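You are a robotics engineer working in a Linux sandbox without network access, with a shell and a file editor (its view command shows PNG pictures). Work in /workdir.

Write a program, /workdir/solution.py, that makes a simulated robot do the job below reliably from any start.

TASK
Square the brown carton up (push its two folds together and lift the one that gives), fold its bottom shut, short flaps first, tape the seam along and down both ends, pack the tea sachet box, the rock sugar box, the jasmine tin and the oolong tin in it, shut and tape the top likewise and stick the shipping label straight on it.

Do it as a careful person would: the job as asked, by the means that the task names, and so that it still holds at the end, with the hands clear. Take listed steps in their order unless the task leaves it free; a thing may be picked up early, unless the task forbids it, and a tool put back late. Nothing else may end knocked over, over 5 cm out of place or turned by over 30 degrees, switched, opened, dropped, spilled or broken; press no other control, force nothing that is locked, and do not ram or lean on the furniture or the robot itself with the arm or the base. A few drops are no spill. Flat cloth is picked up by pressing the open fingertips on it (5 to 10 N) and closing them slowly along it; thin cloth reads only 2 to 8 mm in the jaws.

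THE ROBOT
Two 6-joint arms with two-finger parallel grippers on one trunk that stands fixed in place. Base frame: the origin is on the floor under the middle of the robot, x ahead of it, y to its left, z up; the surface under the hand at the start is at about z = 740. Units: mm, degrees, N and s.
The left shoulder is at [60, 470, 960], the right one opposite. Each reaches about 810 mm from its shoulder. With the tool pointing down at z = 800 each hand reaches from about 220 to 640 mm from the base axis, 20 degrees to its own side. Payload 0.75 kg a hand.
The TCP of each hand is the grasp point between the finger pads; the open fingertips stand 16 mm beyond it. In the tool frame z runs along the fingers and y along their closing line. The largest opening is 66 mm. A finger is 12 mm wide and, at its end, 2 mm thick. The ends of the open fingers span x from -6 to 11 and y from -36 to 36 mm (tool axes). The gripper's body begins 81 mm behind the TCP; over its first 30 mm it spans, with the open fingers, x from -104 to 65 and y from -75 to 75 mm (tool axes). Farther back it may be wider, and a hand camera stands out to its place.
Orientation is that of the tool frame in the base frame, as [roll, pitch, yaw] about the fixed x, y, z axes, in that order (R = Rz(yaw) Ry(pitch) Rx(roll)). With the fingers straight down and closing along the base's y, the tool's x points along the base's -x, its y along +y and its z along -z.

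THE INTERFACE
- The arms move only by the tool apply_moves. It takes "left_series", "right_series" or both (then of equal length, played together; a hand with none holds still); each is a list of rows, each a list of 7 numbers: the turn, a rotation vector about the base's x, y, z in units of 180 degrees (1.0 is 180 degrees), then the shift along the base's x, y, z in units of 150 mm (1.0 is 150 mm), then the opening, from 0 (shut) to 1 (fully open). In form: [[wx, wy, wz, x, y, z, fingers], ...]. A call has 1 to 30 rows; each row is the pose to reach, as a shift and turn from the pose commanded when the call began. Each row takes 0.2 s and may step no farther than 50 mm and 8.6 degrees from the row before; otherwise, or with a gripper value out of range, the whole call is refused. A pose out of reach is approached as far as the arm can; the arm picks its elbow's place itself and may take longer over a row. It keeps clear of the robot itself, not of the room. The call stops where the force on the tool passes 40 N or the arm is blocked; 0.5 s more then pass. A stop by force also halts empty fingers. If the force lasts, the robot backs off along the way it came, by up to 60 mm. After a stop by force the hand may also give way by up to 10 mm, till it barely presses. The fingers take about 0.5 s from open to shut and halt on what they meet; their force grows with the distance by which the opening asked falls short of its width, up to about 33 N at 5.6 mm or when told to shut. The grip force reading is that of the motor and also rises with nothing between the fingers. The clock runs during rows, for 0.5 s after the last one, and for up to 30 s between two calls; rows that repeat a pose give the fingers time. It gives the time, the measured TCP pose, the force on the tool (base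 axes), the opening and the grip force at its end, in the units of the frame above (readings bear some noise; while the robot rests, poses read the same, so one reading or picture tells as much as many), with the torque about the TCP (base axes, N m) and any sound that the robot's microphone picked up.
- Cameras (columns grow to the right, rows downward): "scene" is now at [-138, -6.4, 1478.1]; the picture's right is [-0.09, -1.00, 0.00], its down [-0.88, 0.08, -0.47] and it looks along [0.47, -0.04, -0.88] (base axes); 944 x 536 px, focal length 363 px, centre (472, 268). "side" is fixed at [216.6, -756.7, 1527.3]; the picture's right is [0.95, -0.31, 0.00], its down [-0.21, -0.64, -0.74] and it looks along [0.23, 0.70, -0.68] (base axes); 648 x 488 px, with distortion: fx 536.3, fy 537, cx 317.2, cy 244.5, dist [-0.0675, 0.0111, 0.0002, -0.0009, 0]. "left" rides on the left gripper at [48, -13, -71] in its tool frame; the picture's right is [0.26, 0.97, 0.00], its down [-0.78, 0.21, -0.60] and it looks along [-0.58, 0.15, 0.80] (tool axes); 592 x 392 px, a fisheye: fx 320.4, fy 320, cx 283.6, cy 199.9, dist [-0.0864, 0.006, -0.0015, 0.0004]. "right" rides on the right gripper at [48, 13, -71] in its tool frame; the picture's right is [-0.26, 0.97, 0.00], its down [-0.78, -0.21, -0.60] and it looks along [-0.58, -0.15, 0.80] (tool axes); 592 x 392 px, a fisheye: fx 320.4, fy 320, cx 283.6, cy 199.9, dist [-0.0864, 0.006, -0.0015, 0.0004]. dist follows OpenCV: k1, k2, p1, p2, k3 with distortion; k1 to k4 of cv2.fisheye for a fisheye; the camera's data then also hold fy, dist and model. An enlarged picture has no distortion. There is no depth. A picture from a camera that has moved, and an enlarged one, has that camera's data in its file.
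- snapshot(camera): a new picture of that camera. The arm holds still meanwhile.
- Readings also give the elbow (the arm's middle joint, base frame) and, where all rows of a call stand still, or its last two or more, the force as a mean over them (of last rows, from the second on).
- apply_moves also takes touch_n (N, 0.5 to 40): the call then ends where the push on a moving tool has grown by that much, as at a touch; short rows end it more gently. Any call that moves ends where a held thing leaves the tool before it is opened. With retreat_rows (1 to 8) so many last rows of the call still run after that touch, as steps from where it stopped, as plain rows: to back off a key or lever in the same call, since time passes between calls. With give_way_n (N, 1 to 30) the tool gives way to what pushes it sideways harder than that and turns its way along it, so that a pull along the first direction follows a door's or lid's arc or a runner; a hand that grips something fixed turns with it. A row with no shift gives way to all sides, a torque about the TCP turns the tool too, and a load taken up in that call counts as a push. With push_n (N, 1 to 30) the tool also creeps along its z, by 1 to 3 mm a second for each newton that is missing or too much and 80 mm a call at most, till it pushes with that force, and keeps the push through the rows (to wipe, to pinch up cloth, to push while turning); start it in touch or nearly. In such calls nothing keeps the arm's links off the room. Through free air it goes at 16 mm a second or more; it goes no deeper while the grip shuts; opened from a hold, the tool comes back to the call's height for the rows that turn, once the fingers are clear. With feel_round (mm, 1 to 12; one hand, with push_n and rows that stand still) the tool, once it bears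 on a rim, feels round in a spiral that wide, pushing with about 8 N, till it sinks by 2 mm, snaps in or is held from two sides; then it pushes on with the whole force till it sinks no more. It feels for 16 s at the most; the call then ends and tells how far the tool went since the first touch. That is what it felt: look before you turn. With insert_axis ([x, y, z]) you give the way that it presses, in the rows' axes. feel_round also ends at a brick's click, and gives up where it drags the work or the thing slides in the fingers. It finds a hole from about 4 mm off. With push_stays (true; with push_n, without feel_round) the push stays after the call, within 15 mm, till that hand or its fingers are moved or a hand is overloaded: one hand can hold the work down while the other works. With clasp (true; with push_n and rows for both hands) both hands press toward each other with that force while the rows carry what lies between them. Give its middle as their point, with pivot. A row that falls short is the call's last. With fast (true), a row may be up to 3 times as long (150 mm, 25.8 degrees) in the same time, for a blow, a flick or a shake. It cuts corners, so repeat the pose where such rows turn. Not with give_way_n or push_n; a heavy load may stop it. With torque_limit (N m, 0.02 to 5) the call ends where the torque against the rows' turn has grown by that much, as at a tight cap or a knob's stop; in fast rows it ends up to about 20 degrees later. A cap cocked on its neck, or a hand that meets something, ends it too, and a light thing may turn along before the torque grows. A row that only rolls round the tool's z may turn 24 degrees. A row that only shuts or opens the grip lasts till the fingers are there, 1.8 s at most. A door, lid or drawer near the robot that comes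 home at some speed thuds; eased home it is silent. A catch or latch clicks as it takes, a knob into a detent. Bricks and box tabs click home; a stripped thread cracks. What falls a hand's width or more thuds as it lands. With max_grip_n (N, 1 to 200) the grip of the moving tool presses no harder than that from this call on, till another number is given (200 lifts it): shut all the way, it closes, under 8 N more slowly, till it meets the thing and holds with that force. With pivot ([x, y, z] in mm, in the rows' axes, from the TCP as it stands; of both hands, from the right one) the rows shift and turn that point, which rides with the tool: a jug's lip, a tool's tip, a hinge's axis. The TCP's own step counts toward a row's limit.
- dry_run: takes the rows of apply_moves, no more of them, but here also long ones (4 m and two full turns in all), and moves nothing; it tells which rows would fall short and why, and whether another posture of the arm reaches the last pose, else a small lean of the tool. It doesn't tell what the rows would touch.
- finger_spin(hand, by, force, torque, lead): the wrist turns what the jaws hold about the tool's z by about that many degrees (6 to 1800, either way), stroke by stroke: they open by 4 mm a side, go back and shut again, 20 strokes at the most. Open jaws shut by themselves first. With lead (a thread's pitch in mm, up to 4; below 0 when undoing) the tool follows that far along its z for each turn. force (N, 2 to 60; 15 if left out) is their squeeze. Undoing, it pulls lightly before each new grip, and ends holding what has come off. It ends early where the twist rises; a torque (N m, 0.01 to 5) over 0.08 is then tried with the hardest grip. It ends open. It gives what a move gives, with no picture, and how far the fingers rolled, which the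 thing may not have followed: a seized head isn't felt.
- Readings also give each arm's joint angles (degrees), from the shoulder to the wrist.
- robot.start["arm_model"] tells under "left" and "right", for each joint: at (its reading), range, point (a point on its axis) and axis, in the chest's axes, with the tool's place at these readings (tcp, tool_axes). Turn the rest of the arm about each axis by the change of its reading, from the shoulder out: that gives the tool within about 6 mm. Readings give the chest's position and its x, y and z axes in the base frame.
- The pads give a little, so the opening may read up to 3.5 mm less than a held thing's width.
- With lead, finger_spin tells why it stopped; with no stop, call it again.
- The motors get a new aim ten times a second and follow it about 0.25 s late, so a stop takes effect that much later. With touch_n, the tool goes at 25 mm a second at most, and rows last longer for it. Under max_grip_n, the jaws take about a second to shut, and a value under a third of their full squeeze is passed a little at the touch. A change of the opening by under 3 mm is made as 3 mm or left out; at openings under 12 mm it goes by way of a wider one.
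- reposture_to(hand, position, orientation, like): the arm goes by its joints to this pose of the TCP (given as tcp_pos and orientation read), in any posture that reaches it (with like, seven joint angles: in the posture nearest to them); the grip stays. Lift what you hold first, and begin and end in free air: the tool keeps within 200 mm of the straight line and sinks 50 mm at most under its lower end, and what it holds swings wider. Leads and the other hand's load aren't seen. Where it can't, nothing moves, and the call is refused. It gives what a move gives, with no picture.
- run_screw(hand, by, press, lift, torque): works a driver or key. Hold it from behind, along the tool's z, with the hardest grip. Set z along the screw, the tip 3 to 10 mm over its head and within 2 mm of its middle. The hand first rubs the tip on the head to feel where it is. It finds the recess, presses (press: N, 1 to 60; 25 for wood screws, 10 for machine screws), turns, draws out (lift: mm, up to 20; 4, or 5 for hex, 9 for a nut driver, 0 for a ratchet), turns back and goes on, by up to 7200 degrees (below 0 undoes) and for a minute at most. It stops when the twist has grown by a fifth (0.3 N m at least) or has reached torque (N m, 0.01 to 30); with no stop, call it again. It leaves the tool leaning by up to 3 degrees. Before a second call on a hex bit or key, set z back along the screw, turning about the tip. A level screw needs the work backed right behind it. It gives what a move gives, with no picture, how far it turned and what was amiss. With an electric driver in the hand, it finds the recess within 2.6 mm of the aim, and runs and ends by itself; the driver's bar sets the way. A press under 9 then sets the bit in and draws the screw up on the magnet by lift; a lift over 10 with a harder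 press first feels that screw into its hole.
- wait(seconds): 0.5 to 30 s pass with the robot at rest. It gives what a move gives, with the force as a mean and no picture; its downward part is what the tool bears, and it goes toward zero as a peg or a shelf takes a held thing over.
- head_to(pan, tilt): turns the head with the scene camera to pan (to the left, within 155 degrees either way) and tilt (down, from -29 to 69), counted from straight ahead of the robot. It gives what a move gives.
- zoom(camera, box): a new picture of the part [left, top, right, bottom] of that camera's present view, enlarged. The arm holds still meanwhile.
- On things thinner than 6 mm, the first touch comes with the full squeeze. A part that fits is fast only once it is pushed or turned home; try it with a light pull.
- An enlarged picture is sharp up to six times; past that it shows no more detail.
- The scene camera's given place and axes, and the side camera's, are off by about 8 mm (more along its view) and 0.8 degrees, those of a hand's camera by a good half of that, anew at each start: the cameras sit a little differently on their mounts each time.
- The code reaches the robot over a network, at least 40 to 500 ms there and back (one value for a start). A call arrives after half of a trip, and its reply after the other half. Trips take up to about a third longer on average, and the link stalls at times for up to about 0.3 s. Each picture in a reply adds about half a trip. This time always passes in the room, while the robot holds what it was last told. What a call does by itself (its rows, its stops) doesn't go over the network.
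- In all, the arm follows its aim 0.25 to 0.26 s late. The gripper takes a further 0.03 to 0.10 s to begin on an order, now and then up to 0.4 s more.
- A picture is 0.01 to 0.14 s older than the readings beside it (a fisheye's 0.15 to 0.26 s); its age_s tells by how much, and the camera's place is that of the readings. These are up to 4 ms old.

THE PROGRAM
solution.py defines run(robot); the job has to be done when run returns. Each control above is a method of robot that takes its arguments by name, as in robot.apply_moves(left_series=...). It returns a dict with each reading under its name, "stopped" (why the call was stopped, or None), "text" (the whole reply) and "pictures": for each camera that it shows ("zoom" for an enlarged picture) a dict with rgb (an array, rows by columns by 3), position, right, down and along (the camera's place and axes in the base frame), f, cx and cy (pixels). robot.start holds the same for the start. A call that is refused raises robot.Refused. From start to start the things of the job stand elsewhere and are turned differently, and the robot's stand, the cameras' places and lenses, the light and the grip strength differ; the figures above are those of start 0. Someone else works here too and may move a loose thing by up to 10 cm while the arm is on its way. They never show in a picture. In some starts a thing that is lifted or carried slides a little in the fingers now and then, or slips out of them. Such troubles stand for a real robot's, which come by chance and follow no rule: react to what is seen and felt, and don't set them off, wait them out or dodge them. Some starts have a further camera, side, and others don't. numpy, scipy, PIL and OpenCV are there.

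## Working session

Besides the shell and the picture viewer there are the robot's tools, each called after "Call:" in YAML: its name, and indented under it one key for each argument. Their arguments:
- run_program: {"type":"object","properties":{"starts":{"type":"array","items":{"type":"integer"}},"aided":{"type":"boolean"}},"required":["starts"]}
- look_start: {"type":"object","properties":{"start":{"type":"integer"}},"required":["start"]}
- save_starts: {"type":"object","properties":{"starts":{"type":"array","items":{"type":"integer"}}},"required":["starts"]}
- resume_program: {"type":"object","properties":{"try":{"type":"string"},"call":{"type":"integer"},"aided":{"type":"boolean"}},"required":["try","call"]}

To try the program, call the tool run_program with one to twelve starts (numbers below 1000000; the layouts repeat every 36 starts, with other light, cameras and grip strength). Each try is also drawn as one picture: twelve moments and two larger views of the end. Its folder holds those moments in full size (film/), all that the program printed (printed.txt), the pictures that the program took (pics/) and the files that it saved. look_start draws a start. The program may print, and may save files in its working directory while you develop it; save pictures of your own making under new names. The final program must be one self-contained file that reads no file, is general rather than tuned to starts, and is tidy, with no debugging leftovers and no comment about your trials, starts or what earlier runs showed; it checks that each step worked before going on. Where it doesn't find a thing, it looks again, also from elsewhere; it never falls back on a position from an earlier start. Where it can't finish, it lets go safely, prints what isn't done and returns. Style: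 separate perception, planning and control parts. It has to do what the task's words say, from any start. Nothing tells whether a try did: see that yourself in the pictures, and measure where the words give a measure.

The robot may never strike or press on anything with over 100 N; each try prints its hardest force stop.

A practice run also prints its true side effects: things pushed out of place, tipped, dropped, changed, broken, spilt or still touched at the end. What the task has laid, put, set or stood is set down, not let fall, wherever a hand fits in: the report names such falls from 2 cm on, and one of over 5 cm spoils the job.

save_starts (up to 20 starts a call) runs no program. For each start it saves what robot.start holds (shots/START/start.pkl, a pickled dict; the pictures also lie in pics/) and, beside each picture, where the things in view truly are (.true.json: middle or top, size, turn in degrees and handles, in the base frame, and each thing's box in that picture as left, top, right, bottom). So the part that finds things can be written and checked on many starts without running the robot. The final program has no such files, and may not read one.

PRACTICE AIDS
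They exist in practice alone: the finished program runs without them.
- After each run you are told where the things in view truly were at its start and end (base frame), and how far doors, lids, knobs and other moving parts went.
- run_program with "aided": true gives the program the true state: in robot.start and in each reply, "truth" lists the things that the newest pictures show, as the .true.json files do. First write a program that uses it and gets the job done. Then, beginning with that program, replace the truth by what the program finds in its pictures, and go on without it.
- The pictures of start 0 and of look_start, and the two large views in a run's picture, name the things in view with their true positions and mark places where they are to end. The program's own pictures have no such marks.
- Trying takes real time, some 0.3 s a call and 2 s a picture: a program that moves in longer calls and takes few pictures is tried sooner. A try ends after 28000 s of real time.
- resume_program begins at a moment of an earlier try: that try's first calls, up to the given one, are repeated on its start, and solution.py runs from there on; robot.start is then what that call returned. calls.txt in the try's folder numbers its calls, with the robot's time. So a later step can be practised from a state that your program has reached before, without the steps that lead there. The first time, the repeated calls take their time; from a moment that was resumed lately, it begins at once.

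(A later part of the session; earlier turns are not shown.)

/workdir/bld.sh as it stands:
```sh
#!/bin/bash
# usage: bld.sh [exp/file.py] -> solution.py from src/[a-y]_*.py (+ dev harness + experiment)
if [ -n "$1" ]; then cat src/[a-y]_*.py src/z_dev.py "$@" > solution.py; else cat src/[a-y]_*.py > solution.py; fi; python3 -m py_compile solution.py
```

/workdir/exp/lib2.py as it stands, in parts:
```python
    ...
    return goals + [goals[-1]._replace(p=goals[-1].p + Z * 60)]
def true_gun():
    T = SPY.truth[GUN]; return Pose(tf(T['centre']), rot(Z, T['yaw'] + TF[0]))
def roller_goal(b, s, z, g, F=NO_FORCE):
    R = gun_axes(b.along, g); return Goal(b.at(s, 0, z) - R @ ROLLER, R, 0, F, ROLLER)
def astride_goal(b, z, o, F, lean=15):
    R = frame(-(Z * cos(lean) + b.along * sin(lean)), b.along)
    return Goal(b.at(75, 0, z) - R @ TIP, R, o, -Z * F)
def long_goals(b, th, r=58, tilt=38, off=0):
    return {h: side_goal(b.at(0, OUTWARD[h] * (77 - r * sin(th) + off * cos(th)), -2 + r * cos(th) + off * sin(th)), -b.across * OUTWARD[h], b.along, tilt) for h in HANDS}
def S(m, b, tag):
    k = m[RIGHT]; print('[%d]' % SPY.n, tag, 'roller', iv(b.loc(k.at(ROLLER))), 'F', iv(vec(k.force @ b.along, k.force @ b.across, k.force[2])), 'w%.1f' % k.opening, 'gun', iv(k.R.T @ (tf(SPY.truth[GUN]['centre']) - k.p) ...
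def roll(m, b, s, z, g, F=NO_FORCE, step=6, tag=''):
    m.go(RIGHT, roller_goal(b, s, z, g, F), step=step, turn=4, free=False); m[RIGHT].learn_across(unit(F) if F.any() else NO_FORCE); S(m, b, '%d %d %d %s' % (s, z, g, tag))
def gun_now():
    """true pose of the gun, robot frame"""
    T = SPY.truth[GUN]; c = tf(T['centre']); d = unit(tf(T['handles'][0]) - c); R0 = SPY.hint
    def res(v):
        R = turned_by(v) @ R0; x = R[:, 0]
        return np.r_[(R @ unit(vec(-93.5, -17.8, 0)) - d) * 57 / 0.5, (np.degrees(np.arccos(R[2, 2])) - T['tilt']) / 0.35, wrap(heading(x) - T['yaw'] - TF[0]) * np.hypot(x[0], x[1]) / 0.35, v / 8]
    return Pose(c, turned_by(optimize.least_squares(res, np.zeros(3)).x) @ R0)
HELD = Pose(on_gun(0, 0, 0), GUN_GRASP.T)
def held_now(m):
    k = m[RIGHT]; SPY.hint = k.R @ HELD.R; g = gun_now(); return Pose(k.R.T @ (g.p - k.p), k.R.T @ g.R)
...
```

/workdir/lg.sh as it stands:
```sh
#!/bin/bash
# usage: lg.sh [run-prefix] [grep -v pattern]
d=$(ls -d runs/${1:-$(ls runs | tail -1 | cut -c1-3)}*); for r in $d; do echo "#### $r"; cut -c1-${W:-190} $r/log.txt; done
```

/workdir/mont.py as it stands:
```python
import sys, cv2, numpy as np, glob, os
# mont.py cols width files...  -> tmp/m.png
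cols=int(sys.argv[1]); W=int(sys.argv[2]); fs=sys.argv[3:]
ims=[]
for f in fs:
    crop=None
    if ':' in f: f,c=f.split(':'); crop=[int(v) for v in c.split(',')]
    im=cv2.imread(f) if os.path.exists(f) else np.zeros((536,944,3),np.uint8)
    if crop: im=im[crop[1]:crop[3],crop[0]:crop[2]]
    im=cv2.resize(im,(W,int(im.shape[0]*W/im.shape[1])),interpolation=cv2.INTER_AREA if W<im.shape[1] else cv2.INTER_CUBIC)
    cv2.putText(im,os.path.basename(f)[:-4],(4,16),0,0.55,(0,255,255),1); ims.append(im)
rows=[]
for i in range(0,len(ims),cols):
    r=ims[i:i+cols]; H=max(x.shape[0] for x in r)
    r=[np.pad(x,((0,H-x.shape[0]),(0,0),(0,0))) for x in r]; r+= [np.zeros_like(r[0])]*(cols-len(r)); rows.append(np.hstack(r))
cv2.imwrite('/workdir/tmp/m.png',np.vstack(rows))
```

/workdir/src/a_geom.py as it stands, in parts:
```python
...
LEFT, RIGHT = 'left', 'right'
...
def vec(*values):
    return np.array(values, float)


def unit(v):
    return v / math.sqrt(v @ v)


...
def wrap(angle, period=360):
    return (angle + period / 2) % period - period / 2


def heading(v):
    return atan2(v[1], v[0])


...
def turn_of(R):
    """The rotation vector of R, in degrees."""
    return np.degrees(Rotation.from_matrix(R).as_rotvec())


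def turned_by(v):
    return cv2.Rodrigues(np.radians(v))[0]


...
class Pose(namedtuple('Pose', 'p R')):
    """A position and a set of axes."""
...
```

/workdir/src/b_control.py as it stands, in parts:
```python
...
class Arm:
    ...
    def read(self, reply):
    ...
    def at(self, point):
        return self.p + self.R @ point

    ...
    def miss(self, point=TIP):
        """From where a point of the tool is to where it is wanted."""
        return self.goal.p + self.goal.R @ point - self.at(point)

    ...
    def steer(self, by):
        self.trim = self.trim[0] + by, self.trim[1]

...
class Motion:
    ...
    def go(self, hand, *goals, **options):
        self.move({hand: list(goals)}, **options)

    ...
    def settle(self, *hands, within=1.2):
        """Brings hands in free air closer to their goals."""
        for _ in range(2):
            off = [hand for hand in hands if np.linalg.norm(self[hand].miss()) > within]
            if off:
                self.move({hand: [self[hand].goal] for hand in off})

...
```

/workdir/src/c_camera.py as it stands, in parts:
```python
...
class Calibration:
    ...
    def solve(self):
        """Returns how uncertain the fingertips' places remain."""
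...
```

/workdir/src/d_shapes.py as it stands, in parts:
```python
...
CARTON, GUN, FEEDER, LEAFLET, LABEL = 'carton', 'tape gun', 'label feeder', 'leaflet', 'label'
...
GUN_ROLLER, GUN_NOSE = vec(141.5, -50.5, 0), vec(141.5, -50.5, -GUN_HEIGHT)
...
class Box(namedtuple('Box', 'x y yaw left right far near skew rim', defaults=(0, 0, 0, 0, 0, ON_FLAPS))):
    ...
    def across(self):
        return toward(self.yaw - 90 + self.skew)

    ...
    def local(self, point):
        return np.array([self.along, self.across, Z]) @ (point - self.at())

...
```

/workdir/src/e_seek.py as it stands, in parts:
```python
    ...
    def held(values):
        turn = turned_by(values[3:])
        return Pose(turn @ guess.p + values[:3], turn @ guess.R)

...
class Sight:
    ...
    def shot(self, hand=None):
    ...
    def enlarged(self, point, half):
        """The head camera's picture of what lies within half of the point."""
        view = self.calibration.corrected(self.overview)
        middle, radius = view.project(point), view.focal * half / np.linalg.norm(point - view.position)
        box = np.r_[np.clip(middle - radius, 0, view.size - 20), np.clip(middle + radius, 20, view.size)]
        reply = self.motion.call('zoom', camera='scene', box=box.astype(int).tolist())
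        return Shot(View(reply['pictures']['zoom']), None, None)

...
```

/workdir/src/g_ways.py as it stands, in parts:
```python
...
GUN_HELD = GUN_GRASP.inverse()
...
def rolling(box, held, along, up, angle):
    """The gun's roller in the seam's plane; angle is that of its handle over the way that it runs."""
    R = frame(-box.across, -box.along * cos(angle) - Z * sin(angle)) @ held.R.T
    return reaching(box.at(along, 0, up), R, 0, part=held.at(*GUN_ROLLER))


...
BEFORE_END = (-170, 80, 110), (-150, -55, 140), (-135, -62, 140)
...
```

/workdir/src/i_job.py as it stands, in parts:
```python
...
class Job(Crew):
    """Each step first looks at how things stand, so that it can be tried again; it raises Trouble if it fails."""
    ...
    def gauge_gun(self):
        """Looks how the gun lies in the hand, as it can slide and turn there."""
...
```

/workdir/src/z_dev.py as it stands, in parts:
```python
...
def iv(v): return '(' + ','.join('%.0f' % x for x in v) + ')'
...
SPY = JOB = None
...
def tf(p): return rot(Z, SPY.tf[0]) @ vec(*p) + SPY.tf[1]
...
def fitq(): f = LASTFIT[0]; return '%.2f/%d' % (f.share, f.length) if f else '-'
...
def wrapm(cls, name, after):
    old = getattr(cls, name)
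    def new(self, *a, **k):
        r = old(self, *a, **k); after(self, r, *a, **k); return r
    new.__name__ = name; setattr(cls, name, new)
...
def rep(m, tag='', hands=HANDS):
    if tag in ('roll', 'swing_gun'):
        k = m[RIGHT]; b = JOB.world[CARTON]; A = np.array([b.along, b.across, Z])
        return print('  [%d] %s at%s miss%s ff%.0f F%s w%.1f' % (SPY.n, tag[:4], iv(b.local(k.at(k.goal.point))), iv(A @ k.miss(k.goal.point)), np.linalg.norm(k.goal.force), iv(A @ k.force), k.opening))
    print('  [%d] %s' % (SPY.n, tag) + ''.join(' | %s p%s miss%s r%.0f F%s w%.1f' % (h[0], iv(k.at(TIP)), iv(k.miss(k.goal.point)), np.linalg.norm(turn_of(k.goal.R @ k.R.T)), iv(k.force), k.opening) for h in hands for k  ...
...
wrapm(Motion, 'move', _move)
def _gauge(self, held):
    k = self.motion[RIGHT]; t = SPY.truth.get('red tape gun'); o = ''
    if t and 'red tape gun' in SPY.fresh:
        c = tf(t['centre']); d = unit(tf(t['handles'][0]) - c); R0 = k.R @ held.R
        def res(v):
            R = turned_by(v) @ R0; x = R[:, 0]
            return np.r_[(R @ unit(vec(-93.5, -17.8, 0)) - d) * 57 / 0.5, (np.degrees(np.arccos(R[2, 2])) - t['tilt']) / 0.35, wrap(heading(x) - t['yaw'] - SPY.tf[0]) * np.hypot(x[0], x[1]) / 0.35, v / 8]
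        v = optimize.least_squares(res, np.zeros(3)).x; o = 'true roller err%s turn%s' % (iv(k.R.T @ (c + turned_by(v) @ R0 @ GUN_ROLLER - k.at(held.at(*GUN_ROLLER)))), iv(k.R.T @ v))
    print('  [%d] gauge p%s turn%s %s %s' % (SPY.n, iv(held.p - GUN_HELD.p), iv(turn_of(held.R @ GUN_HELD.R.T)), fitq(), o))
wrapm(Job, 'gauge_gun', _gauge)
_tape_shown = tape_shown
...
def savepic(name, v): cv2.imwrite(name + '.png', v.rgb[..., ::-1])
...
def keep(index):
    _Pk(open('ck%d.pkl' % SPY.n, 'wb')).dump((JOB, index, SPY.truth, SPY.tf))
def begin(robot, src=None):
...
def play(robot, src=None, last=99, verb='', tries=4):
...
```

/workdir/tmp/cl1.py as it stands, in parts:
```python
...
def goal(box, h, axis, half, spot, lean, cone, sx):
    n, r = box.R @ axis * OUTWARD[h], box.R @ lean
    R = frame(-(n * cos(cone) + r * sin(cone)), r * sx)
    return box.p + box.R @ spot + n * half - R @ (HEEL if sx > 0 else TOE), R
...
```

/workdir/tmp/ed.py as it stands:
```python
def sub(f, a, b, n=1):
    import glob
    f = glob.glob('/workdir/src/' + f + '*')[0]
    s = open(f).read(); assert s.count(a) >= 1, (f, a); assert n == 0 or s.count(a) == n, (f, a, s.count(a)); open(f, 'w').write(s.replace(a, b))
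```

```bash
cd /workdir && for r in 060 061 062 063 064 075; do echo "## $r"; grep -E "roller|heard" runs/${r}_start31/log.txt | cut -c1-135 | head -13; done; python3 mont.py 2 640 runs/084_start27/film/11*.png $(ls runs/084_start27/pics/*right.png | tail -1)
```

```text
## 060
[181] -128 -55 140  roller (-133,1,-55) F (-5,4,-6) w22.0 gun (58,-20,-4) LF (-2,2,26) 
[182] -125 -55 140  roller (-127,-0,-56) F (-11,3,-5) w22.3 gun (58,-23,-2) LF (-4,2,28) 
[183] -125 -40 140  roller (-123,-2,-48) F (-8,1,-7) w22.7 gun (58,-25,-1) LF (-3,2,26) 
[184] -125 -20 140  roller (-123,2,-21) F (-6,-1,-7) w22.9 gun (57,-25,-1) LF (-2,1,26) 
[185] -125 -3 140  roller (-122,1,-3) F (-4,-0,-7) w22.9 gun (58,-24,-0) LF (-3,1,26) 
[186] -125 10 130  roller (-120,-1,18) F (-3,3,-7) w22.9 gun (58,-25,0) LF (-2,1,24) 
[187] -120 19 110  roller (-119,1,22) F (-3,4,-5) w22.3 gun (59,-22,1) LF (-2,1,25) 
[188] -106 18 90  roller (-104,-0,20) F (-1,4,-4) w21.8 gun (62,-20,1) LF (-2,-0,25) 
[189] -106 12 90  roller (-105,0,19) F (-2,1,12) w21.8 gun (62,-18,0) LF (-1,-0,22) 
[190] -90 12 90  roller (-94,-2,19) F (-3,3,9) w21.8 gun (62,-19,0) LF (-2,2,23) 
[191] -65 12 90  roller (-65,-1,19) F (-2,2,10) w21.8 gun (61,-19,1) LF (-3,2,22) 
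[192] -40 12 90  roller (-40,0,18) F (-3,3,9) w21.8 gun (61,-18,0) LF (-3,3,22) 
[197] -15 12 70 all roller (-20,0,17) F (-1,-3,11) w21.8 gun (61,-19,1) LF (3,-2,24) 4 (305,-76,866) y-36 t90
## 061
[181] -133 -60 140  roller (-133,1,-60) F (-4,5,-7) w22.0 gun (59,-20,-5) y144 t95 tool h57 e0 LF (-2,1,26) 
[182] -128 -60 140  roller (-132,0,-61) F (-8,3,-6) w22.0 gun (59,-21,-3) y143 t96 tool h57 e1 LF (-3,2,28) 
[186] -128 -60 140  roller (-128,-0,-60) F (-11,4,-5) w22.1 gun (58,-22,-3) y141 t95 tool h57 e1 LF (-3,2,26) 
[187] -128 -50 140  roller (-126,-2,-56) F (-8,2,-7) w22.3 gun (58,-24,-3) y142 t95 tool h58 e-0 LF (-2,1,26) 
[188] -128 -40 140  roller (-120,-1,-43) F (-6,-1,-7) w23.2 gun (57,-26,-2) y141 t94 tool h58 e-1 LF (-2,2,26) 
[189] -128 -30 140  roller (-120,2,-30) F (-6,-1,-8) w23.2 gun (57,-26,-2) y141 t94 tool h58 e-0 LF (-3,2,26) 
[190] -128 -20 140  roller (-119,1,-19) F (-6,0,-7) w23.2 gun (57,-26,-2) y141 t94 tool h58 e-0 LF (-4,1,25) 
## 062
[181] -80 yaw -4.0 roller (-129,-3,-79) F (-3,4,-7) w22.0 gun (59,-20,-3) y137 t95 tool h51 e0 LF (-2,1,26) 
[182] -80 yaw -4.0 roller (-127,-4,-81) F (-9,3,-6) w22.0 gun (58,-20,-4) y137 t95 tool h51 e0 LF (-4,2,28) 
## 063
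[181] -80 yaw -4.0 roller (-129,-3,-79) F (-3,4,-7) w22.0 gun (58,-20,-3) y137 t95 tool h51 e0 LF (-2,1,26) 
[182] -80 yaw -4.0 roller (-128,-4,-81) F (-8,2,-6) w22.0 gun (59,-21,-3) y137 t96 tool h51 e0 LF (-3,2,28) 
[183] -70 yaw -4.0 roller (-126,-7,-77) F (-7,1,-8) w22.1 gun (59,-22,-3) y137 t95 tool h51 e-0 LF (-3,1,26) 
[184] -70 yaw -2.0 roller (-125,-4,-64) F (-1,-3,-2) w22.3 gun (58,-22,-3) y137 t96 tool h53 e0 LF (-2,2,26) 
[185] -60 yaw -2.0 roller (-125,-5,-63) F (-3,-0,-8) w22.3 gun (58,-22,-2) y138 t95 tool h53 e-0 LF (-2,1,25) 
[186] -60 yaw 0.0 roller (-125,-2,-55) F (-1,-3,-2) w22.1 gun (58,-22,-2) y138 t96 tool h55 e1 LF (-3,2,26) 
[187] -50 yaw 0.0 roller (-125,-4,-54) F (-2,1,-7) w22.1 gun (59,-22,-2) y139 t95 tool h55 e-0 LF (-2,1,25) 
[188] -50 yaw 2.0 roller (-126,-4,-47) F (1,-3,-3) w22.1 gun (59,-23,-2) y140 t96 tool h57 e0 LF (-3,2,26) 
[189] -40 yaw 2.0 roller (-126,-4,-42) F (-1,-0,-6) w22.1 gun (58,-22,-1) y140 t95 tool h57 e-0 LF (-1,2,25) 
[190] -40 yaw 4.0 roller (-126,-3,-36) F (-1,-3,-4) w22.1 gun (58,-22,-2) y141 t96 tool h59 e1 LF (-3,2,26) 
[191] -30 yaw 4.0 roller (-126,-4,-35) F (-4,-0,-7) w22.1 gun (58,-22,-1) y141 t95 tool h59 e-0 LF (-1,1,25) 
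[192] -30 yaw 6.0 roller (-127,-3,-27) F (-1,-3,-2) w22.1 gun (58,-22,-1) y143 t96 tool h61 e1 LF (-3,2,25) 
   !! [193] heard: rip
## 064
[181] -135 -60 140  roller (-133,1,-58) axis t-0 z0 F (-3,4,-7) held (58,-20,-4) (-5,2,-0) LF (-2,1,26)  
[182] -127 -60 140  roller (-127,-1,-60) axis t-0 z0 F (-4,4,-6) held (58,-20,-4) (-5,2,-0) LF (-2,1,26)  
[183] -125 -60 140  roller (-127,6,-65) axis t2 z0 F (-8,3,-6) held (59,-21,-3) (-4,3,1) LF (-3,2,27)  
[184] -125 -50 140  roller (-127,6,-59) axis t2 z0 F (-5,-0,-7) held (59,-21,-3) (-4,4,2) LF (-3,1,27)  
   !! [185] heard: rip
[185] -125 -40 140  roller (-126,9,-45) axis t2 z-0 F (-5,-1,-8) held (59,-21,-1) (-4,4,2) LF (-2,2,25)  
   !! [186] heard: rip
[186] -125 -20 140  roller (-127,11,-28) axis t3 z-0 F (-5,0,-7) held (59,-22,-1) (-3,5,2) LF (-3,2,26)  
   !! [187] heard: rip
[187] -125 -3 140  roller (-127,12,-8) axis t3 z-0 F (-5,1,-7) held (58,-21,-1) (-3,5,2) LF (-3,1,26)  
[188] -125 10 130  roller (-124,20,11) axis t6 z-1 F (-2,3,-6) held (61,-20,-0) (-1,7,1) LF (-2,1,25)  
[189] -120 19 110  roller (-120,21,19) axis t5 z-3 F (-2,4,-5) held (60,-20,1) (-2,7,1) LF (-2,1,24)  
[190] -106 18 90  roller (-105,19,16) axis t4 z-4 F (-2,5,-4) held (60,-20,1) (-1,6,1) LF (-2,1,25)  
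## 075
[463] shut roller (-457,-232,-76) axis t-0 z57 F (2,-2,2) held (52,-17,-3) (-7,-0,-1) LF (-2,5,26)  
[466] up roller (-348,-297,5) axis t17 z1 F (-1,0,-9) held (56,-17,-4) (-7,1,-0) LF (-2,4,26)  
[471] pre roller (-153,4,-54) axis t1 z-0 F (-2,2,-7) held (55,-19,-3) (-6,2,-0) LF (-2,5,26)  
[472] -135 -60 140  roller (-135,1,-59) axis t0 z-0 F (-2,3,-6) held (55,-20,-3) (-6,2,0) LF (-1,4,25)  
[473] -127 -60 140  roller (-128,-0,-62) axis t-0 z0 F (-2,4,-7) held (55,-20,-3) (-6,2,-0) LF (-2,5,25)  
   !! [474] heard: rip
[474] -125 -60 140  roller (-128,15,-73) axis t4 z-1 F (-8,2,-7) held (55,-21,0) (-4,6,3) LF (-4,6,27)  
[475] -125 -40 140  roller (-129,21,-61) axis t7 z0 F (-7,2,-8) held (55,-22,1) (-1,9,4) LF (-2,6,26)  
[476] -125 -20 140  roller (-129,28,-39) axis t8 z-0 F (-6,2,-8) held (56,-23,3) (-1,9,4) LF (-3,5,25)  
[477] -125 -3 140  roller (-129,29,-23) axis t9 z-0 F (-4,1,-7) held (55,-23,3) (-0,10,4) LF (-3,6,25)  
[478] -125 10 130  roller (-137,36,5) axis t9 z-2 F (-2,4,-8) held (55,-23,3) (-0,10,5) LF (-1,5,25)  
[479] -120 19 110  roller (-130,31,14) axis t7 z-5 F (-2,4,-7) held (57,-21,4) (-1,10,3) LF (-2,5,24)  
[480] -106 18 90  roller (-111,32,16) axis t4 z-7 F (0,4,-5) held (58,-19,5) (-1,10,1) LF (-2,5,25)  
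```

View /workdir/tmp/m.png

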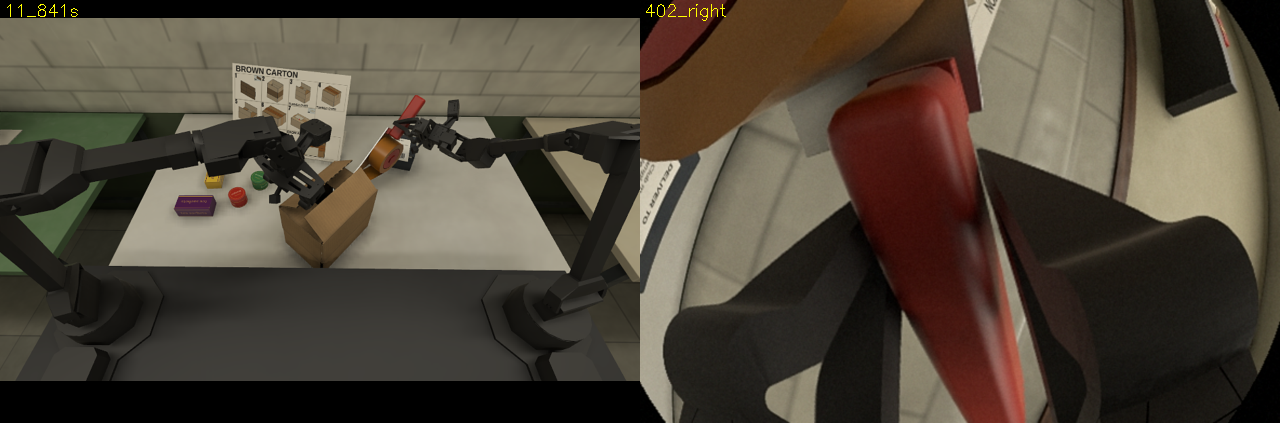

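```bash
cd /workdir && python3 - <<'E'
exec(open('tmp/ed.py').read())
s=open('src/z_dev.py').read()
old=s[s.index("def _gauge("):s.index("wrapm(Job, 'gauge_gun'")]
sub('z', old, '''def true_gun():
    k = JOB.motion[RIGHT]; t = SPY.truth.get('red tape gun')
    if not t or 'red tape gun' not in SPY.fresh or RIGHT not in JOB.held: return None
    c = tf(t['centre']); d = unit(tf(t['handles'][0]) - c); R0 = k.R @ JOB.held[RIGHT][1].R
    def res(v):
        R = turned_by(v) @ R0; x = R[:, 0]
        return np.r_[(R @ unit(vec(-93.5, -17.8, 0)) - d) * 57 / 0.5, (np.degrees(np.arccos(R[2, 2])) - t['tilt']) / 0.35, wrap(heading(x) - t['yaw'] - SPY.tf[0]) * np.hypot(x[0], x[1]) / 0.35, v / 8]
    return Pose(c, turned_by(optimize.least_squares(res, np.zeros(3)).x) @ R0)
def true_box():
    b = JOB.world[CARTON]; t = SPY.truth['brown carton']; w = [v['now'] for n, v in SPY.truth.items() if n.endswith(('left wall', 'right wall')) and n in SPY.fresh]
    yaw = b.yaw + wrap(t['yaw'] + SPY.tf[0] - b.yaw, 180); b = b._replace(yaw=yaw, skew=w[0] - 90 if w else b.skew); c = tf(t['centre'])
    c = c - b.across * 76.75 * np.sign((c - b.at()) @ b.across); return b._replace(x=c[0], y=c[1])
def roller_truth():
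    g = true_gun()
    if g is None: return ''
    b = true_box(); l = np.linalg.solve(np.column_stack([b.along, b.across, Z]), g.at(*GUN_ROLLER) - b.at()); a = -g.R[:, 2]
    return 'TRUE %s axis wall %.1f el %.1f' % (iv(l), wrap(heading(a) - heading(b.across)), np.degrees(np.arcsin(a[2])))
def _gauge(self, held):
    k = self.motion[RIGHT]; g = true_gun(); o = ''
    if g: o = 'true roller err%s turn%s' % (iv(k.R.T @ (g.at(*GUN_ROLLER) - k.at(held.at(*GUN_ROLLER)))), iv(k.R.T @ turn_of(g.R @ (k.R @ held.R).T)))
    print('  [%d] gauge p%s turn%s %s %s' % (SPY.n, iv(held.p - GUN_HELD.p), iv(turn_of(held.R @ GUN_HELD.R.T)), fitq(), o))
''')
sub('z', "w%.1f' % (SPY.n, tag[:4], iv(b.local(k.at(k.goal.point))), iv(A @ k.miss(k.goal.point)), np.linalg.norm(k.goal.force), iv(A @ k.force), k.opening))", "w%.1f %s' % (SPY.n, tag[:4], iv(b._replace(skew=0).local(k.at(k.goal.point))), iv(A @ k.miss(k.goal.point)), np.linalg.norm(k.goal.force), iv(A @ k.force), k.opening, roller_truth()))")
E
cat > exp/m1.py <<'E'
def trial(self, box, psi, a, F):
    m = self.motion; b = box._replace(skew=psi, x=box.x + box.across[0] * a, y=box.y + box.across[1] * a)
    m.go(RIGHT, rolling(b, self.held[RIGHT][1], -140, -62, 140)); m.settle(RIGHT, within=2); m.sounds.clear()
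    for up in (-62, -50, -35):
        m.go(RIGHT, rolling(b, self.held[RIGHT][1], -124, up, 140)._replace(force=b.along * F), step=6, free=False)
        k = m[RIGHT]; miss = k.miss(k.goal.point); k.steer(0.7 * (miss - b.along * (miss @ b.along)))
        if up != -62: print('[%d] psi %d a %d F %.1f up %d missn %.0f w%.1f %s' % (SPY.n, psi, a, F, up, miss @ b.along, k.opening, roller_truth()), m.sounds)
    if 'rip' not in m.sounds:
        m.go(RIGHT, rolling(b, self.held[RIGHT][1], -140, -40, 140)); return False
    for s, up in ((-150, -20), (-170, 20), (-190, 60), (-200, 110)):
        m.go(RIGHT, rolling(b, self.held[RIGHT][1], s, up, 130), step=10, free=False)
    print('   pulled', m.sounds, m[RIGHT].opening); self.gauge_gun(); m.go(RIGHT, rolling(b, self.held[RIGHT][1], -155, -55, 140)); self.gauge_gun(); return True
def run_tape(self, box):
    m = self.motion; box = box._replace(skew=0)
    m.go(RIGHT, *[rolling(box, self.held[RIGHT][1], *station) for station in BEFORE_END[:2]]); self.gauge_gun(); keep(5); print('ck', SPY.n)
    for psi in (4, 2, 0, -2, -4):
        if trial(self, box, psi, 0, 4): break
    for psi in (-9, -7, -5, -3, -1, 1):
        if trial(self, box, psi, -45, 4): break
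    for F in (2, 3, 4, 5):
        if trial(self, box, -2, 45, F): break
    savepic('r', self.sight.shot(RIGHT).view); raise SystemExit
Job.run_tape = run_tape
def run(robot):
    try: play(robot, src=(83, 310, 'start27'), last=5, tries=1)
    except SystemExit: pass
E
./bld.sh exp/m1.py
```

```text
(no output)
```

Call:
resume_program:
  try: "083_start27"
  call: 310
  aided: true

```text
start 27: the program ran to its end; ended at 901 s after 135 calls; force stops 0; side effects: parcel back bottom is still touched; parcel front bottom is still touched; parcel gun is still touched; picture: runs/085_start27/film.png
truly, at the start (base frame, mm): brown carton middle [375.0, 35.0, 742.0], turned -89.0 degrees; tea sachet box middle [420.0, 408.0, 761.0], turned 91.0 degrees; brown carton inside top [330.0, 34.0, 818.0], turned -89.0 degrees; rock sugar box middle [558.0, 378.0, 758.0], turned -176.0 degrees; jasmine tin middle [532.0, 218.0, 761.0], turned -118.0 degrees; oolong tin middle [421.0, 253.0, 761.0], turned -61.0 degrees; shipping label middle [642.0, -268.0, 815.0], turned -106.0 degrees; brown carton front bottom flap middle [286.0, 34.0, 742.0], turned to 0.0 degrees (shut 90.0, open 0.0); brown carton left bottom flap middle [289.0, 69.0, 748.0], turned to 0.0 degrees (shut 90.0, open 0.0); brown carton back bottom flap middle [288.0, -116.0, 751.0], turned to 0.0 degrees (shut 90.0, open 0.0); brown carton left wall middle [374.0, 70.0, 748.0], turned to 2.0 degrees (shut 90.0, open 0.0); brown carton back wall middle [377.0, -115.0, 751.0], turned to 178.0 degrees (shut 90.0, open 0.0); brown carton front top flap middle [464.0, 36.0, 742.0], turned to 0.0 degrees (shut 90.0, open 0.0); brown carton left top flap middle [459.0, 71.0, 748.0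], turned to 0.0 degrees (shut 90.0, open 0.0); brown carton back top flap middle [466.0, -114.0, 751.0], turned to 0.0 degrees (shut 90.0, open 0.0)
truly, at the end (base frame, mm): brown carton middle [286.0, -75.0, 866.0], turned -41.0 degrees; tea sachet box middle [420.0, 408.0, 761.0], turned 91.0 degrees; brown carton inside top [337.0, -17.0, 911.0], turned -41.0 degrees; rock sugar box middle [558.0, 378.0, 758.0], turned -176.0 degrees; jasmine tin middle [532.0, 218.0, 761.0], turned -118.0 degrees; oolong tin middle [457.0, 279.0, 761.0], turned -56.0 degrees; shipping label middle [642.0, -268.0, 815.0], turned -106.0 degrees; brown carton left bottom flap middle [282.0, 29.0, 912.0], turned to 91.6 degrees (shut 90.0, open 0.0); brown carton left wall middle [254.0, 55.0, 866.0], turned to 87.9 degrees (shut 90.0, open 0.0); red tape gun middle [584.0, -171.0, 939.0], turned 135.0 degrees; brown carton front bottom flap middle [311.0, -46.0, 917.0], turned to 90.4 degrees (shut 90.0, open 0.0); brown carton back bottom flap middle [366.0, 9.0, 917.0], turned to 90.4 degrees (shut 90.0, open 0.0); brown carton back wall middle [391.0, 38.0, 866.0], turned to 92.1 degrees (shut 90.0, open 0.0); brown carton left top flap middle [254.0, 55.0, 781.0], turned to 0.0 degrees (shut 90.0, open 0.0); brown carton right bottom flap middle [395.0, -66.0, 912.0], turned to 91.9 degrees (shut 90.0, open 0.0); brown carton front top flap middle [287.0, -74.0, 778.0], turned to 2.2 degrees (shut 90.0, open 0.0)
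truly, parts that move: brown carton front bottom flap turns from 90 (shut) to 0 (open) degrees: 0 at the start, 0 to 90.4 on the way, 90.4 at the end; brown carton left bottom flap turns from 90 (shut) to 0 (open) degrees: 0 at the start, 0 to 91.6 on the way, 91.6 at the end; brown carton back bottom flap turns from 90 (shut) to 0 (open) degrees: 0 at the start, 0 to 90.4 on the way, 90.4 at the end; brown carton left wall turns from 90 (shut) to 0 (open) degrees: 2 at the start, 2 to 88 on the way, 87.9 at the end; brown carton back wall turns from 90 (shut) to 0 (open) degrees: 178 at the start, 92 to 178 on the way, 92.1 at the end; brown carton front top flap turns from 90 (shut) to 0 (open) degrees: 0 at the start, 0 to 2.7 on the way, 2.2 at the end; brown carton left top flap turns from 90 (shut) to 0 (open) degrees: 0 at the start, 0 to 0 on the way, 0 at the end; brown carton back top flap turns from 90 (shut) to 0 (open) degrees: 0 at the start, 0 to 0.5 on the way, 0.5 at the end
```

```bash
cd /workdir && ./lg.sh | sed -n '5,200p'
```

```text
  [351] see carton (341,-18,140,90,90,90,90,-5,917) 0.82/2035 n1 err(-2,-3) y-0.8 BBF:90 BW:92 FBF:90 FTF:3 LBF:92 LTF:0 LW:88 RBF:92
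  [355] gauge p(5,-0,9) turn(-1,-7,0) 0.70/805 true roller err(-0,2,-3) turn(-1,-0,-0)
ck 355
[360] psi 4 a 0 F 4.0 up -50 missn -4 w22.4 TRUE (-126,6,-61) axis wall 6.1 el -0.0 []
[361] psi 4 a 0 F 4.0 up -35 missn -4 w22.6 TRUE (-126,3,-45) axis wall 6.9 el 0.0 []
[365] psi 2 a 0 F 4.0 up -50 missn -7 w22.8 TRUE (-126,2,-68) axis wall 4.3 el -1.0 []
[366] psi 2 a 0 F 4.0 up -35 missn -7 w22.8 TRUE (-126,5,-50) axis wall 4.1 el -1.0 []
[370] psi 0 a 0 F 4.0 up -50 missn -8 w23.0 TRUE (-126,4,-70) axis wall 2.1 el -1.0 []
[371] psi 0 a 0 F 4.0 up -35 missn -8 w23.0 TRUE (-124,4,-49) axis wall 2.2 el -1.0 []
[377] psi -2 a 0 F 4.0 up -50 missn -9 w23.0 TRUE (-126,6,-64) axis wall 1.1 el 1.0 []
[378] psi -2 a 0 F 4.0 up -35 missn -9 w23.0 TRUE (-124,7,-47) axis wall 0.2 el 1.0 []
[384] psi -4 a 0 F 4.0 up -50 missn -9 w23.0 TRUE (-126,1,-68) axis wall -0.9 el 0.0 []
[385] psi -4 a 0 F 4.0 up -35 missn -8 w23.0 TRUE (-126,3,-50) axis wall -0.8 el -0.0 []
[391] psi -9 a -45 F 4.0 up -50 missn -9 w23.0 TRUE (-126,-46,-68) axis wall -5.9 el -1.0 []
[392] psi -9 a -45 F 4.0 up -35 missn -9 w23.0 TRUE (-126,-43,-51) axis wall -5.9 el -1.0 []
[396] psi -7 a -45 F 4.0 up -50 missn -9 w23.0 TRUE (-126,-43,-68) axis wall -3.7 el -0.1 []
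[397] psi -7 a -45 F 4.0 up -35 missn -10 w23.0 TRUE (-126,-41,-52) axis wall -5.0 el -1.0 []
[402] psi -5 a -45 F 4.0 up -50 missn -11 w23.0 TRUE (-125,-45,-68) axis wall -2.0 el -1.0 []
[403] psi -5 a -45 F 4.0 up -35 missn -11 w23.0 TRUE (-125,-43,-52) axis wall -1.9 el -1.0 []
[407] psi -3 a -45 F 4.0 up -50 missn -10 w23.0 TRUE (-126,-42,-68) axis wall -0.9 el -1.0 []
[408] psi -3 a -45 F 4.0 up -35 missn -11 w23.0 TRUE (-125,-42,-51) axis wall 0.1 el -0.0 []
[412] psi -1 a -45 F 4.0 up -50 missn -11 w23.0 TRUE (-125,-41,-68) axis wall 2.1 el 0.0 []
[413] psi -1 a -45 F 4.0 up -35 missn -10 w23.0 TRUE (-126,-40,-53) axis wall 2.1 el 0.0 []
[417] psi 1 a -45 F 4.0 up -50 missn -10 w23.0 TRUE (-127,-42,-70) axis wall 4.1 el -0.0 []
[418] psi 1 a -45 F 4.0 up -35 missn -10 w23.0 TRUE (-126,-41,-52) axis wall 4.0 el 0.0 []
[424] psi -2 a 45 F 2.0 up -50 missn -6 w23.0 TRUE (-125,48,-66) axis wall 0.2 el -0.0 []
[425] psi -2 a 45 F 2.0 up -35 missn -6 w23.0 TRUE (-126,50,-52) axis wall 0.3 el -0.1 []
[431] psi -2 a 45 F 3.0 up -50 missn -7 w23.0 TRUE (-125,50,-69) axis wall 0.2 el -0.0 []
[432] psi -2 a 45 F 3.0 up -35 missn -7 w23.0 TRUE (-125,51,-49) axis wall 0.0 el 0.0 []
[436] psi -2 a 45 F 4.0 up -50 missn -7 w23.0 TRUE (-126,48,-72) axis wall -0.0 el -1.0 []
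[437] psi -2 a 45 F 4.0 up -35 missn -7 w23.0 TRUE (-125,51,-50) axis wall -0.1 el -0.9 []
[441] psi -2 a 45 F 5.0 up -50 missn -8 w23.1 TRUE (-126,53,-71) axis wall 0.2 el -0.0 []
[442] psi -2 a 45 F 5.0 up -35 missn -9 w23.1 TRUE (-124,51,-54) axis wall 0.2 el -0.0 []
```

```bash
cd /workdir && cat > exp/m2.py <<'E'
def trial(self, box, psi, a, F, g):
    m = self.motion; b = box._replace(skew=psi - 2.1, x=box.x + box.across[0] * a, y=box.y + box.across[1] * a); k = m[RIGHT]
    H = self.held[RIGHT][1]
    m.go(RIGHT, rolling(b, H, -140, -58, g)); m.settle(RIGHT, within=2); m.sounds.clear(); s = -122
    for up in (-58, -58, -45, -30, -15):
        m.go(RIGHT, rolling(b, H, s, up, g)._replace(force=b.along * F), step=6, free=False)
        miss = k.miss(k.goal.point); k.steer(0.7 * (miss - b.along * (miss @ b.along))); s -= 0.8 * miss @ b.along
        if up in (-45, -15) or m.sounds: print('[%d] psi %d a %d F %.1f g%d up %d missn %.0f Fn %.0f w%.1f %s' % (SPY.n, psi, a, F, g, up, miss @ b.along, k.force @ b.along, k.opening, roller_truth()), m.sounds)
        if m.sounds: break
    if 'rip' not in m.sounds:
        m.go(RIGHT, rolling(b, H, -140, -20, g)); return False
    for s, up in ((-150, -20), (-170, 20), (-190, 60), (-200, 110)):
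        m.go(RIGHT, rolling(b, H, s, up, g - 10), step=10, free=False)
    print('   pulled', m.sounds, m[RIGHT].opening); m.go(RIGHT, rolling(b, H, -155, -55, g)); self.gauge_gun(); return True
def run(robot):
    begin(robot, (85, 355, 'start27')); self = JOB; box = JOB.world[CARTON]._replace(skew=0)
    for psi in (6, 3, 0):
        if trial(self, box, psi, 0, 8, 165): break
    for F in (2, 4, 6, 8):
        if trial(self, box, 0, -48, F, 165): break
    for F in (3, 4.5, 6):
        if trial(self, box, 0, 48, F, 140): break
    self.motion.go(RIGHT, rolling(box, self.held[RIGHT][1], -200, 30, 120, )); savepic('r', self.sight.shot(RIGHT).view); savepic('s', self.sight.enlarged(box.at(), 200).view)
E
./bld.sh exp/m2.py
```

```text
(no output)
```

Call:
resume_program:
  try: "085_start27"
  call: 355
  aided: true

```text
start 27: the program ran to its end; ended at 893 s after 72 calls; force stops 0; side effects: parcel back bottom is still touched; parcel front bottom is still touched; parcel gun is still touched; picture: runs/086_start27/film.png
truly, at the start (base frame, mm): brown carton middle [375.0, 35.0, 742.0], turned -89.0 degrees; tea sachet box middle [420.0, 408.0, 761.0], turned 91.0 degrees; brown carton inside top [330.0, 34.0, 818.0], turned -89.0 degrees; rock sugar box middle [558.0, 378.0, 758.0], turned -176.0 degrees; jasmine tin middle [532.0, 218.0, 761.0], turned -118.0 degrees; oolong tin middle [421.0, 253.0, 761.0], turned -61.0 degrees; shipping label middle [642.0, -268.0, 815.0], turned -106.0 degrees; brown carton front bottom flap middle [286.0, 34.0, 742.0], turned to 0.0 degrees (shut 90.0, open 0.0); brown carton left bottom flap middle [289.0, 69.0, 748.0], turned to 0.0 degrees (shut 90.0, open 0.0); brown carton back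 bottom flap middle [288.0, -116.0, 751.0], turned to 0.0 degrees (shut 90.0, open 0.0); brown carton left wall middle [374.0, 70.0, 748.0], turned to 2.0 degrees (shut 90.0, open 0.0); brown carton back wall middle [377.0, -115.0, 751.0], turned to 178.0 degrees (shut 90.0, open 0.0); brown carton front top flap middle [464.0, 36.0, 742.0], turned to 0.0 degrees (shut 90.0, open 0.0); brown carton left top flap middle [459.0, 71.0, 748.0], turned to 0.0 degrees (shut 90.0, open 0.0); brown carton back top flap middle [466.0, -114.0, 751.0], turned to 0.0 degrees (shut 90.0, open 0.0)
truly, at the end (base frame, mm): brown carton middle [286.0, -75.0, 866.0], turned -41.0 degrees; tea sachet box middle [420.0, 408.0, 761.0], turned 91.0 degrees; brown carton inside top [337.0, -17.0, 911.0], turned -41.0 degrees; rock sugar box middle [558.0, 378.0, 758.0], turned -176.0 degrees; jasmine tin middle [532.0, 218.0, 761.0], turned -118.0 degrees; oolong tin middle [457.0, 279.0, 761.0], turned -56.0 degrees; shipping label middle [642.0, -268.0, 815.0], turned -106.0 degrees; brown carton left bottom flap middle [282.0, 29.0, 912.0], turned to 91.6 degrees (shut 90.0, open 0.0); brown carton left wall middle [254.0, 55.0, 866.0], turned to 87.9 degrees (shut 90.0, open 0.0); red tape gun middle [583.0, -219.0, 1039.0], turned 133.0 degrees; brown carton front bottom flap middle [311.0, -46.0, 917.0], turned to 90.4 degrees (shut 90.0, open 0.0); brown carton back bottom flap middle [366.0, 9.0, 917.0], turned to 90.4 degrees (shut 90.0, open 0.0); brown carton back wall middle [391.0, 38.0, 866.0], turned to 92.1 degrees (shut 90.0, open 0.0); brown carton left top flap middle [254.0, 55.0, 781.0], turned to 0.0 degrees (shut 90.0, open 0.0); brown carton right bottom flap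 middle [395.0, -66.0, 912.0], turned to 91.9 degrees (shut 90.0, open 0.0); brown carton front top flap middle [287.0, -74.0, 778.0], turned to 2.1 degrees (shut 90.0, open 0.0)
truly, parts that move: brown carton front bottom flap turns from 90 (shut) to 0 (open) degrees: 0 at the start, 0 to 90.4 on the way, 90.4 at the end; brown carton left bottom flap turns from 90 (shut) to 0 (open) degrees: 0 at the start, 0 to 91.6 on the way, 91.6 at the end; brown carton back bottom flap turns from 90 (shut) to 0 (open) degrees: 0 at the start, 0 to 90.4 on the way, 90.4 at the end; brown carton left wall turns from 90 (shut) to 0 (open) degrees: 2 at the start, 2 to 88 on the way, 87.9 at the end; brown carton back wall turns from 90 (shut) to 0 (open) degrees: 178 at the start, 92 to 178 on the way, 92.1 at the end; brown carton front top flap turns from 90 (shut) to 0 (open) degrees: 0 at the start, 0 to 2.7 on the way, 2.1 at the end; brown carton left top flap turns from 90 (shut) to 0 (open) degrees: 0 at the start, 0 to 0 on the way, 0 at the end; brown carton back top flap turns from 90 (shut) to 0 (open) degrees: 0 at the start, -1.5 to 0.5 on the way, -1.4 at the end
```

```bash
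cd /workdir && ./lg.sh
```

```text
#### runs/086_start27
[361] psi 6 a 0 F 8.0 g165 up -45 missn 0 Fn -7 w22.3 TRUE (-127,-4,-58) axis wall 8.1 el -0.0 []
[362] psi 6 a 0 F 8.0 g165 up -30 missn -0 Fn -8 w22.3 TRUE (-127,-2,-39) axis wall 8.0 el 0.0 ['rip']
   !! [365] heard: snap
   pulled ['rip', 'snap'] 22.3
  [370] gauge p(5,-2,7) turn(-0,-6,-2) 0.66/735 true roller err(-0,-0,-2) turn(-1,-0,-1)
[375] psi 0 a -48 F 2.0 g165 up -45 missn -0 Fn -4 w22.3 TRUE (-126,-46,-48) axis wall 0.9 el 0.0 []
[377] psi 0 a -48 F 2.0 g165 up -15 missn -0 Fn -5 w22.3 TRUE (-126,-44,-14) axis wall 0.2 el -0.0 []
[383] psi 0 a -48 F 4.0 g165 up -45 missn -1 Fn -8 w22.8 TRUE (-126,-44,-55) axis wall 0.2 el -0.0 []
[385] psi 0 a -48 F 4.0 g165 up -15 missn -0 Fn -8 w22.8 TRUE (-126,-44,-22) axis wall 0.2 el -0.0 []
[390] psi 0 a -48 F 6.0 g165 up -45 missn -2 Fn -9 w23.6 TRUE (-125,-44,-67) axis wall 0.2 el -0.0 []
[392] psi 0 a -48 F 6.0 g165 up -15 missn -2 Fn -9 w24.5 TRUE (-126,-43,-43) axis wall 0.7 el 1.0 []
[397] psi 0 a -48 F 8.0 g165 up -45 missn -4 Fn -10 w25.7 TRUE (-125,-44,-89) axis wall 1.5 el 1.0 []
[399] psi 0 a -48 F 8.0 g165 up -15 missn -4 Fn -10 w27.5 TRUE (-125,-49,-71) axis wall 2.8 el 1.0 []
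[406] psi 0 a 48 F 3.0 g140 up -45 missn -2 Fn -5 w24.8 TRUE (-126,52,-74) axis wall 0.4 el 1.0 []
[408] psi 0 a 48 F 3.0 g140 up -15 missn -0 Fn -4 w24.8 TRUE (-125,55,-42) axis wall 0.3 el 1.0 []
[413] psi 0 a 48 F 4.5 g140 up -45 missn -3 Fn -7 w24.7 TRUE (-125,54,-73) axis wall 0.4 el 1.0 []
[415] psi 0 a 48 F 4.5 g140 up -15 missn -3 Fn -5 w25.5 TRUE (-125,55,-50) axis wall 0.5 el 1.0 []
[420] psi 0 a 48 F 6.0 g140 up -45 missn -7 Fn -6 w25.7 TRUE (-125,56,-83) axis wall 0.8 el 2.0 []
[422] psi 0 a 48 F 6.0 g140 up -15 missn -4 Fn -8 w26.9 TRUE (-126,54,-60) axis wall 1.2 el 2.0 []
```

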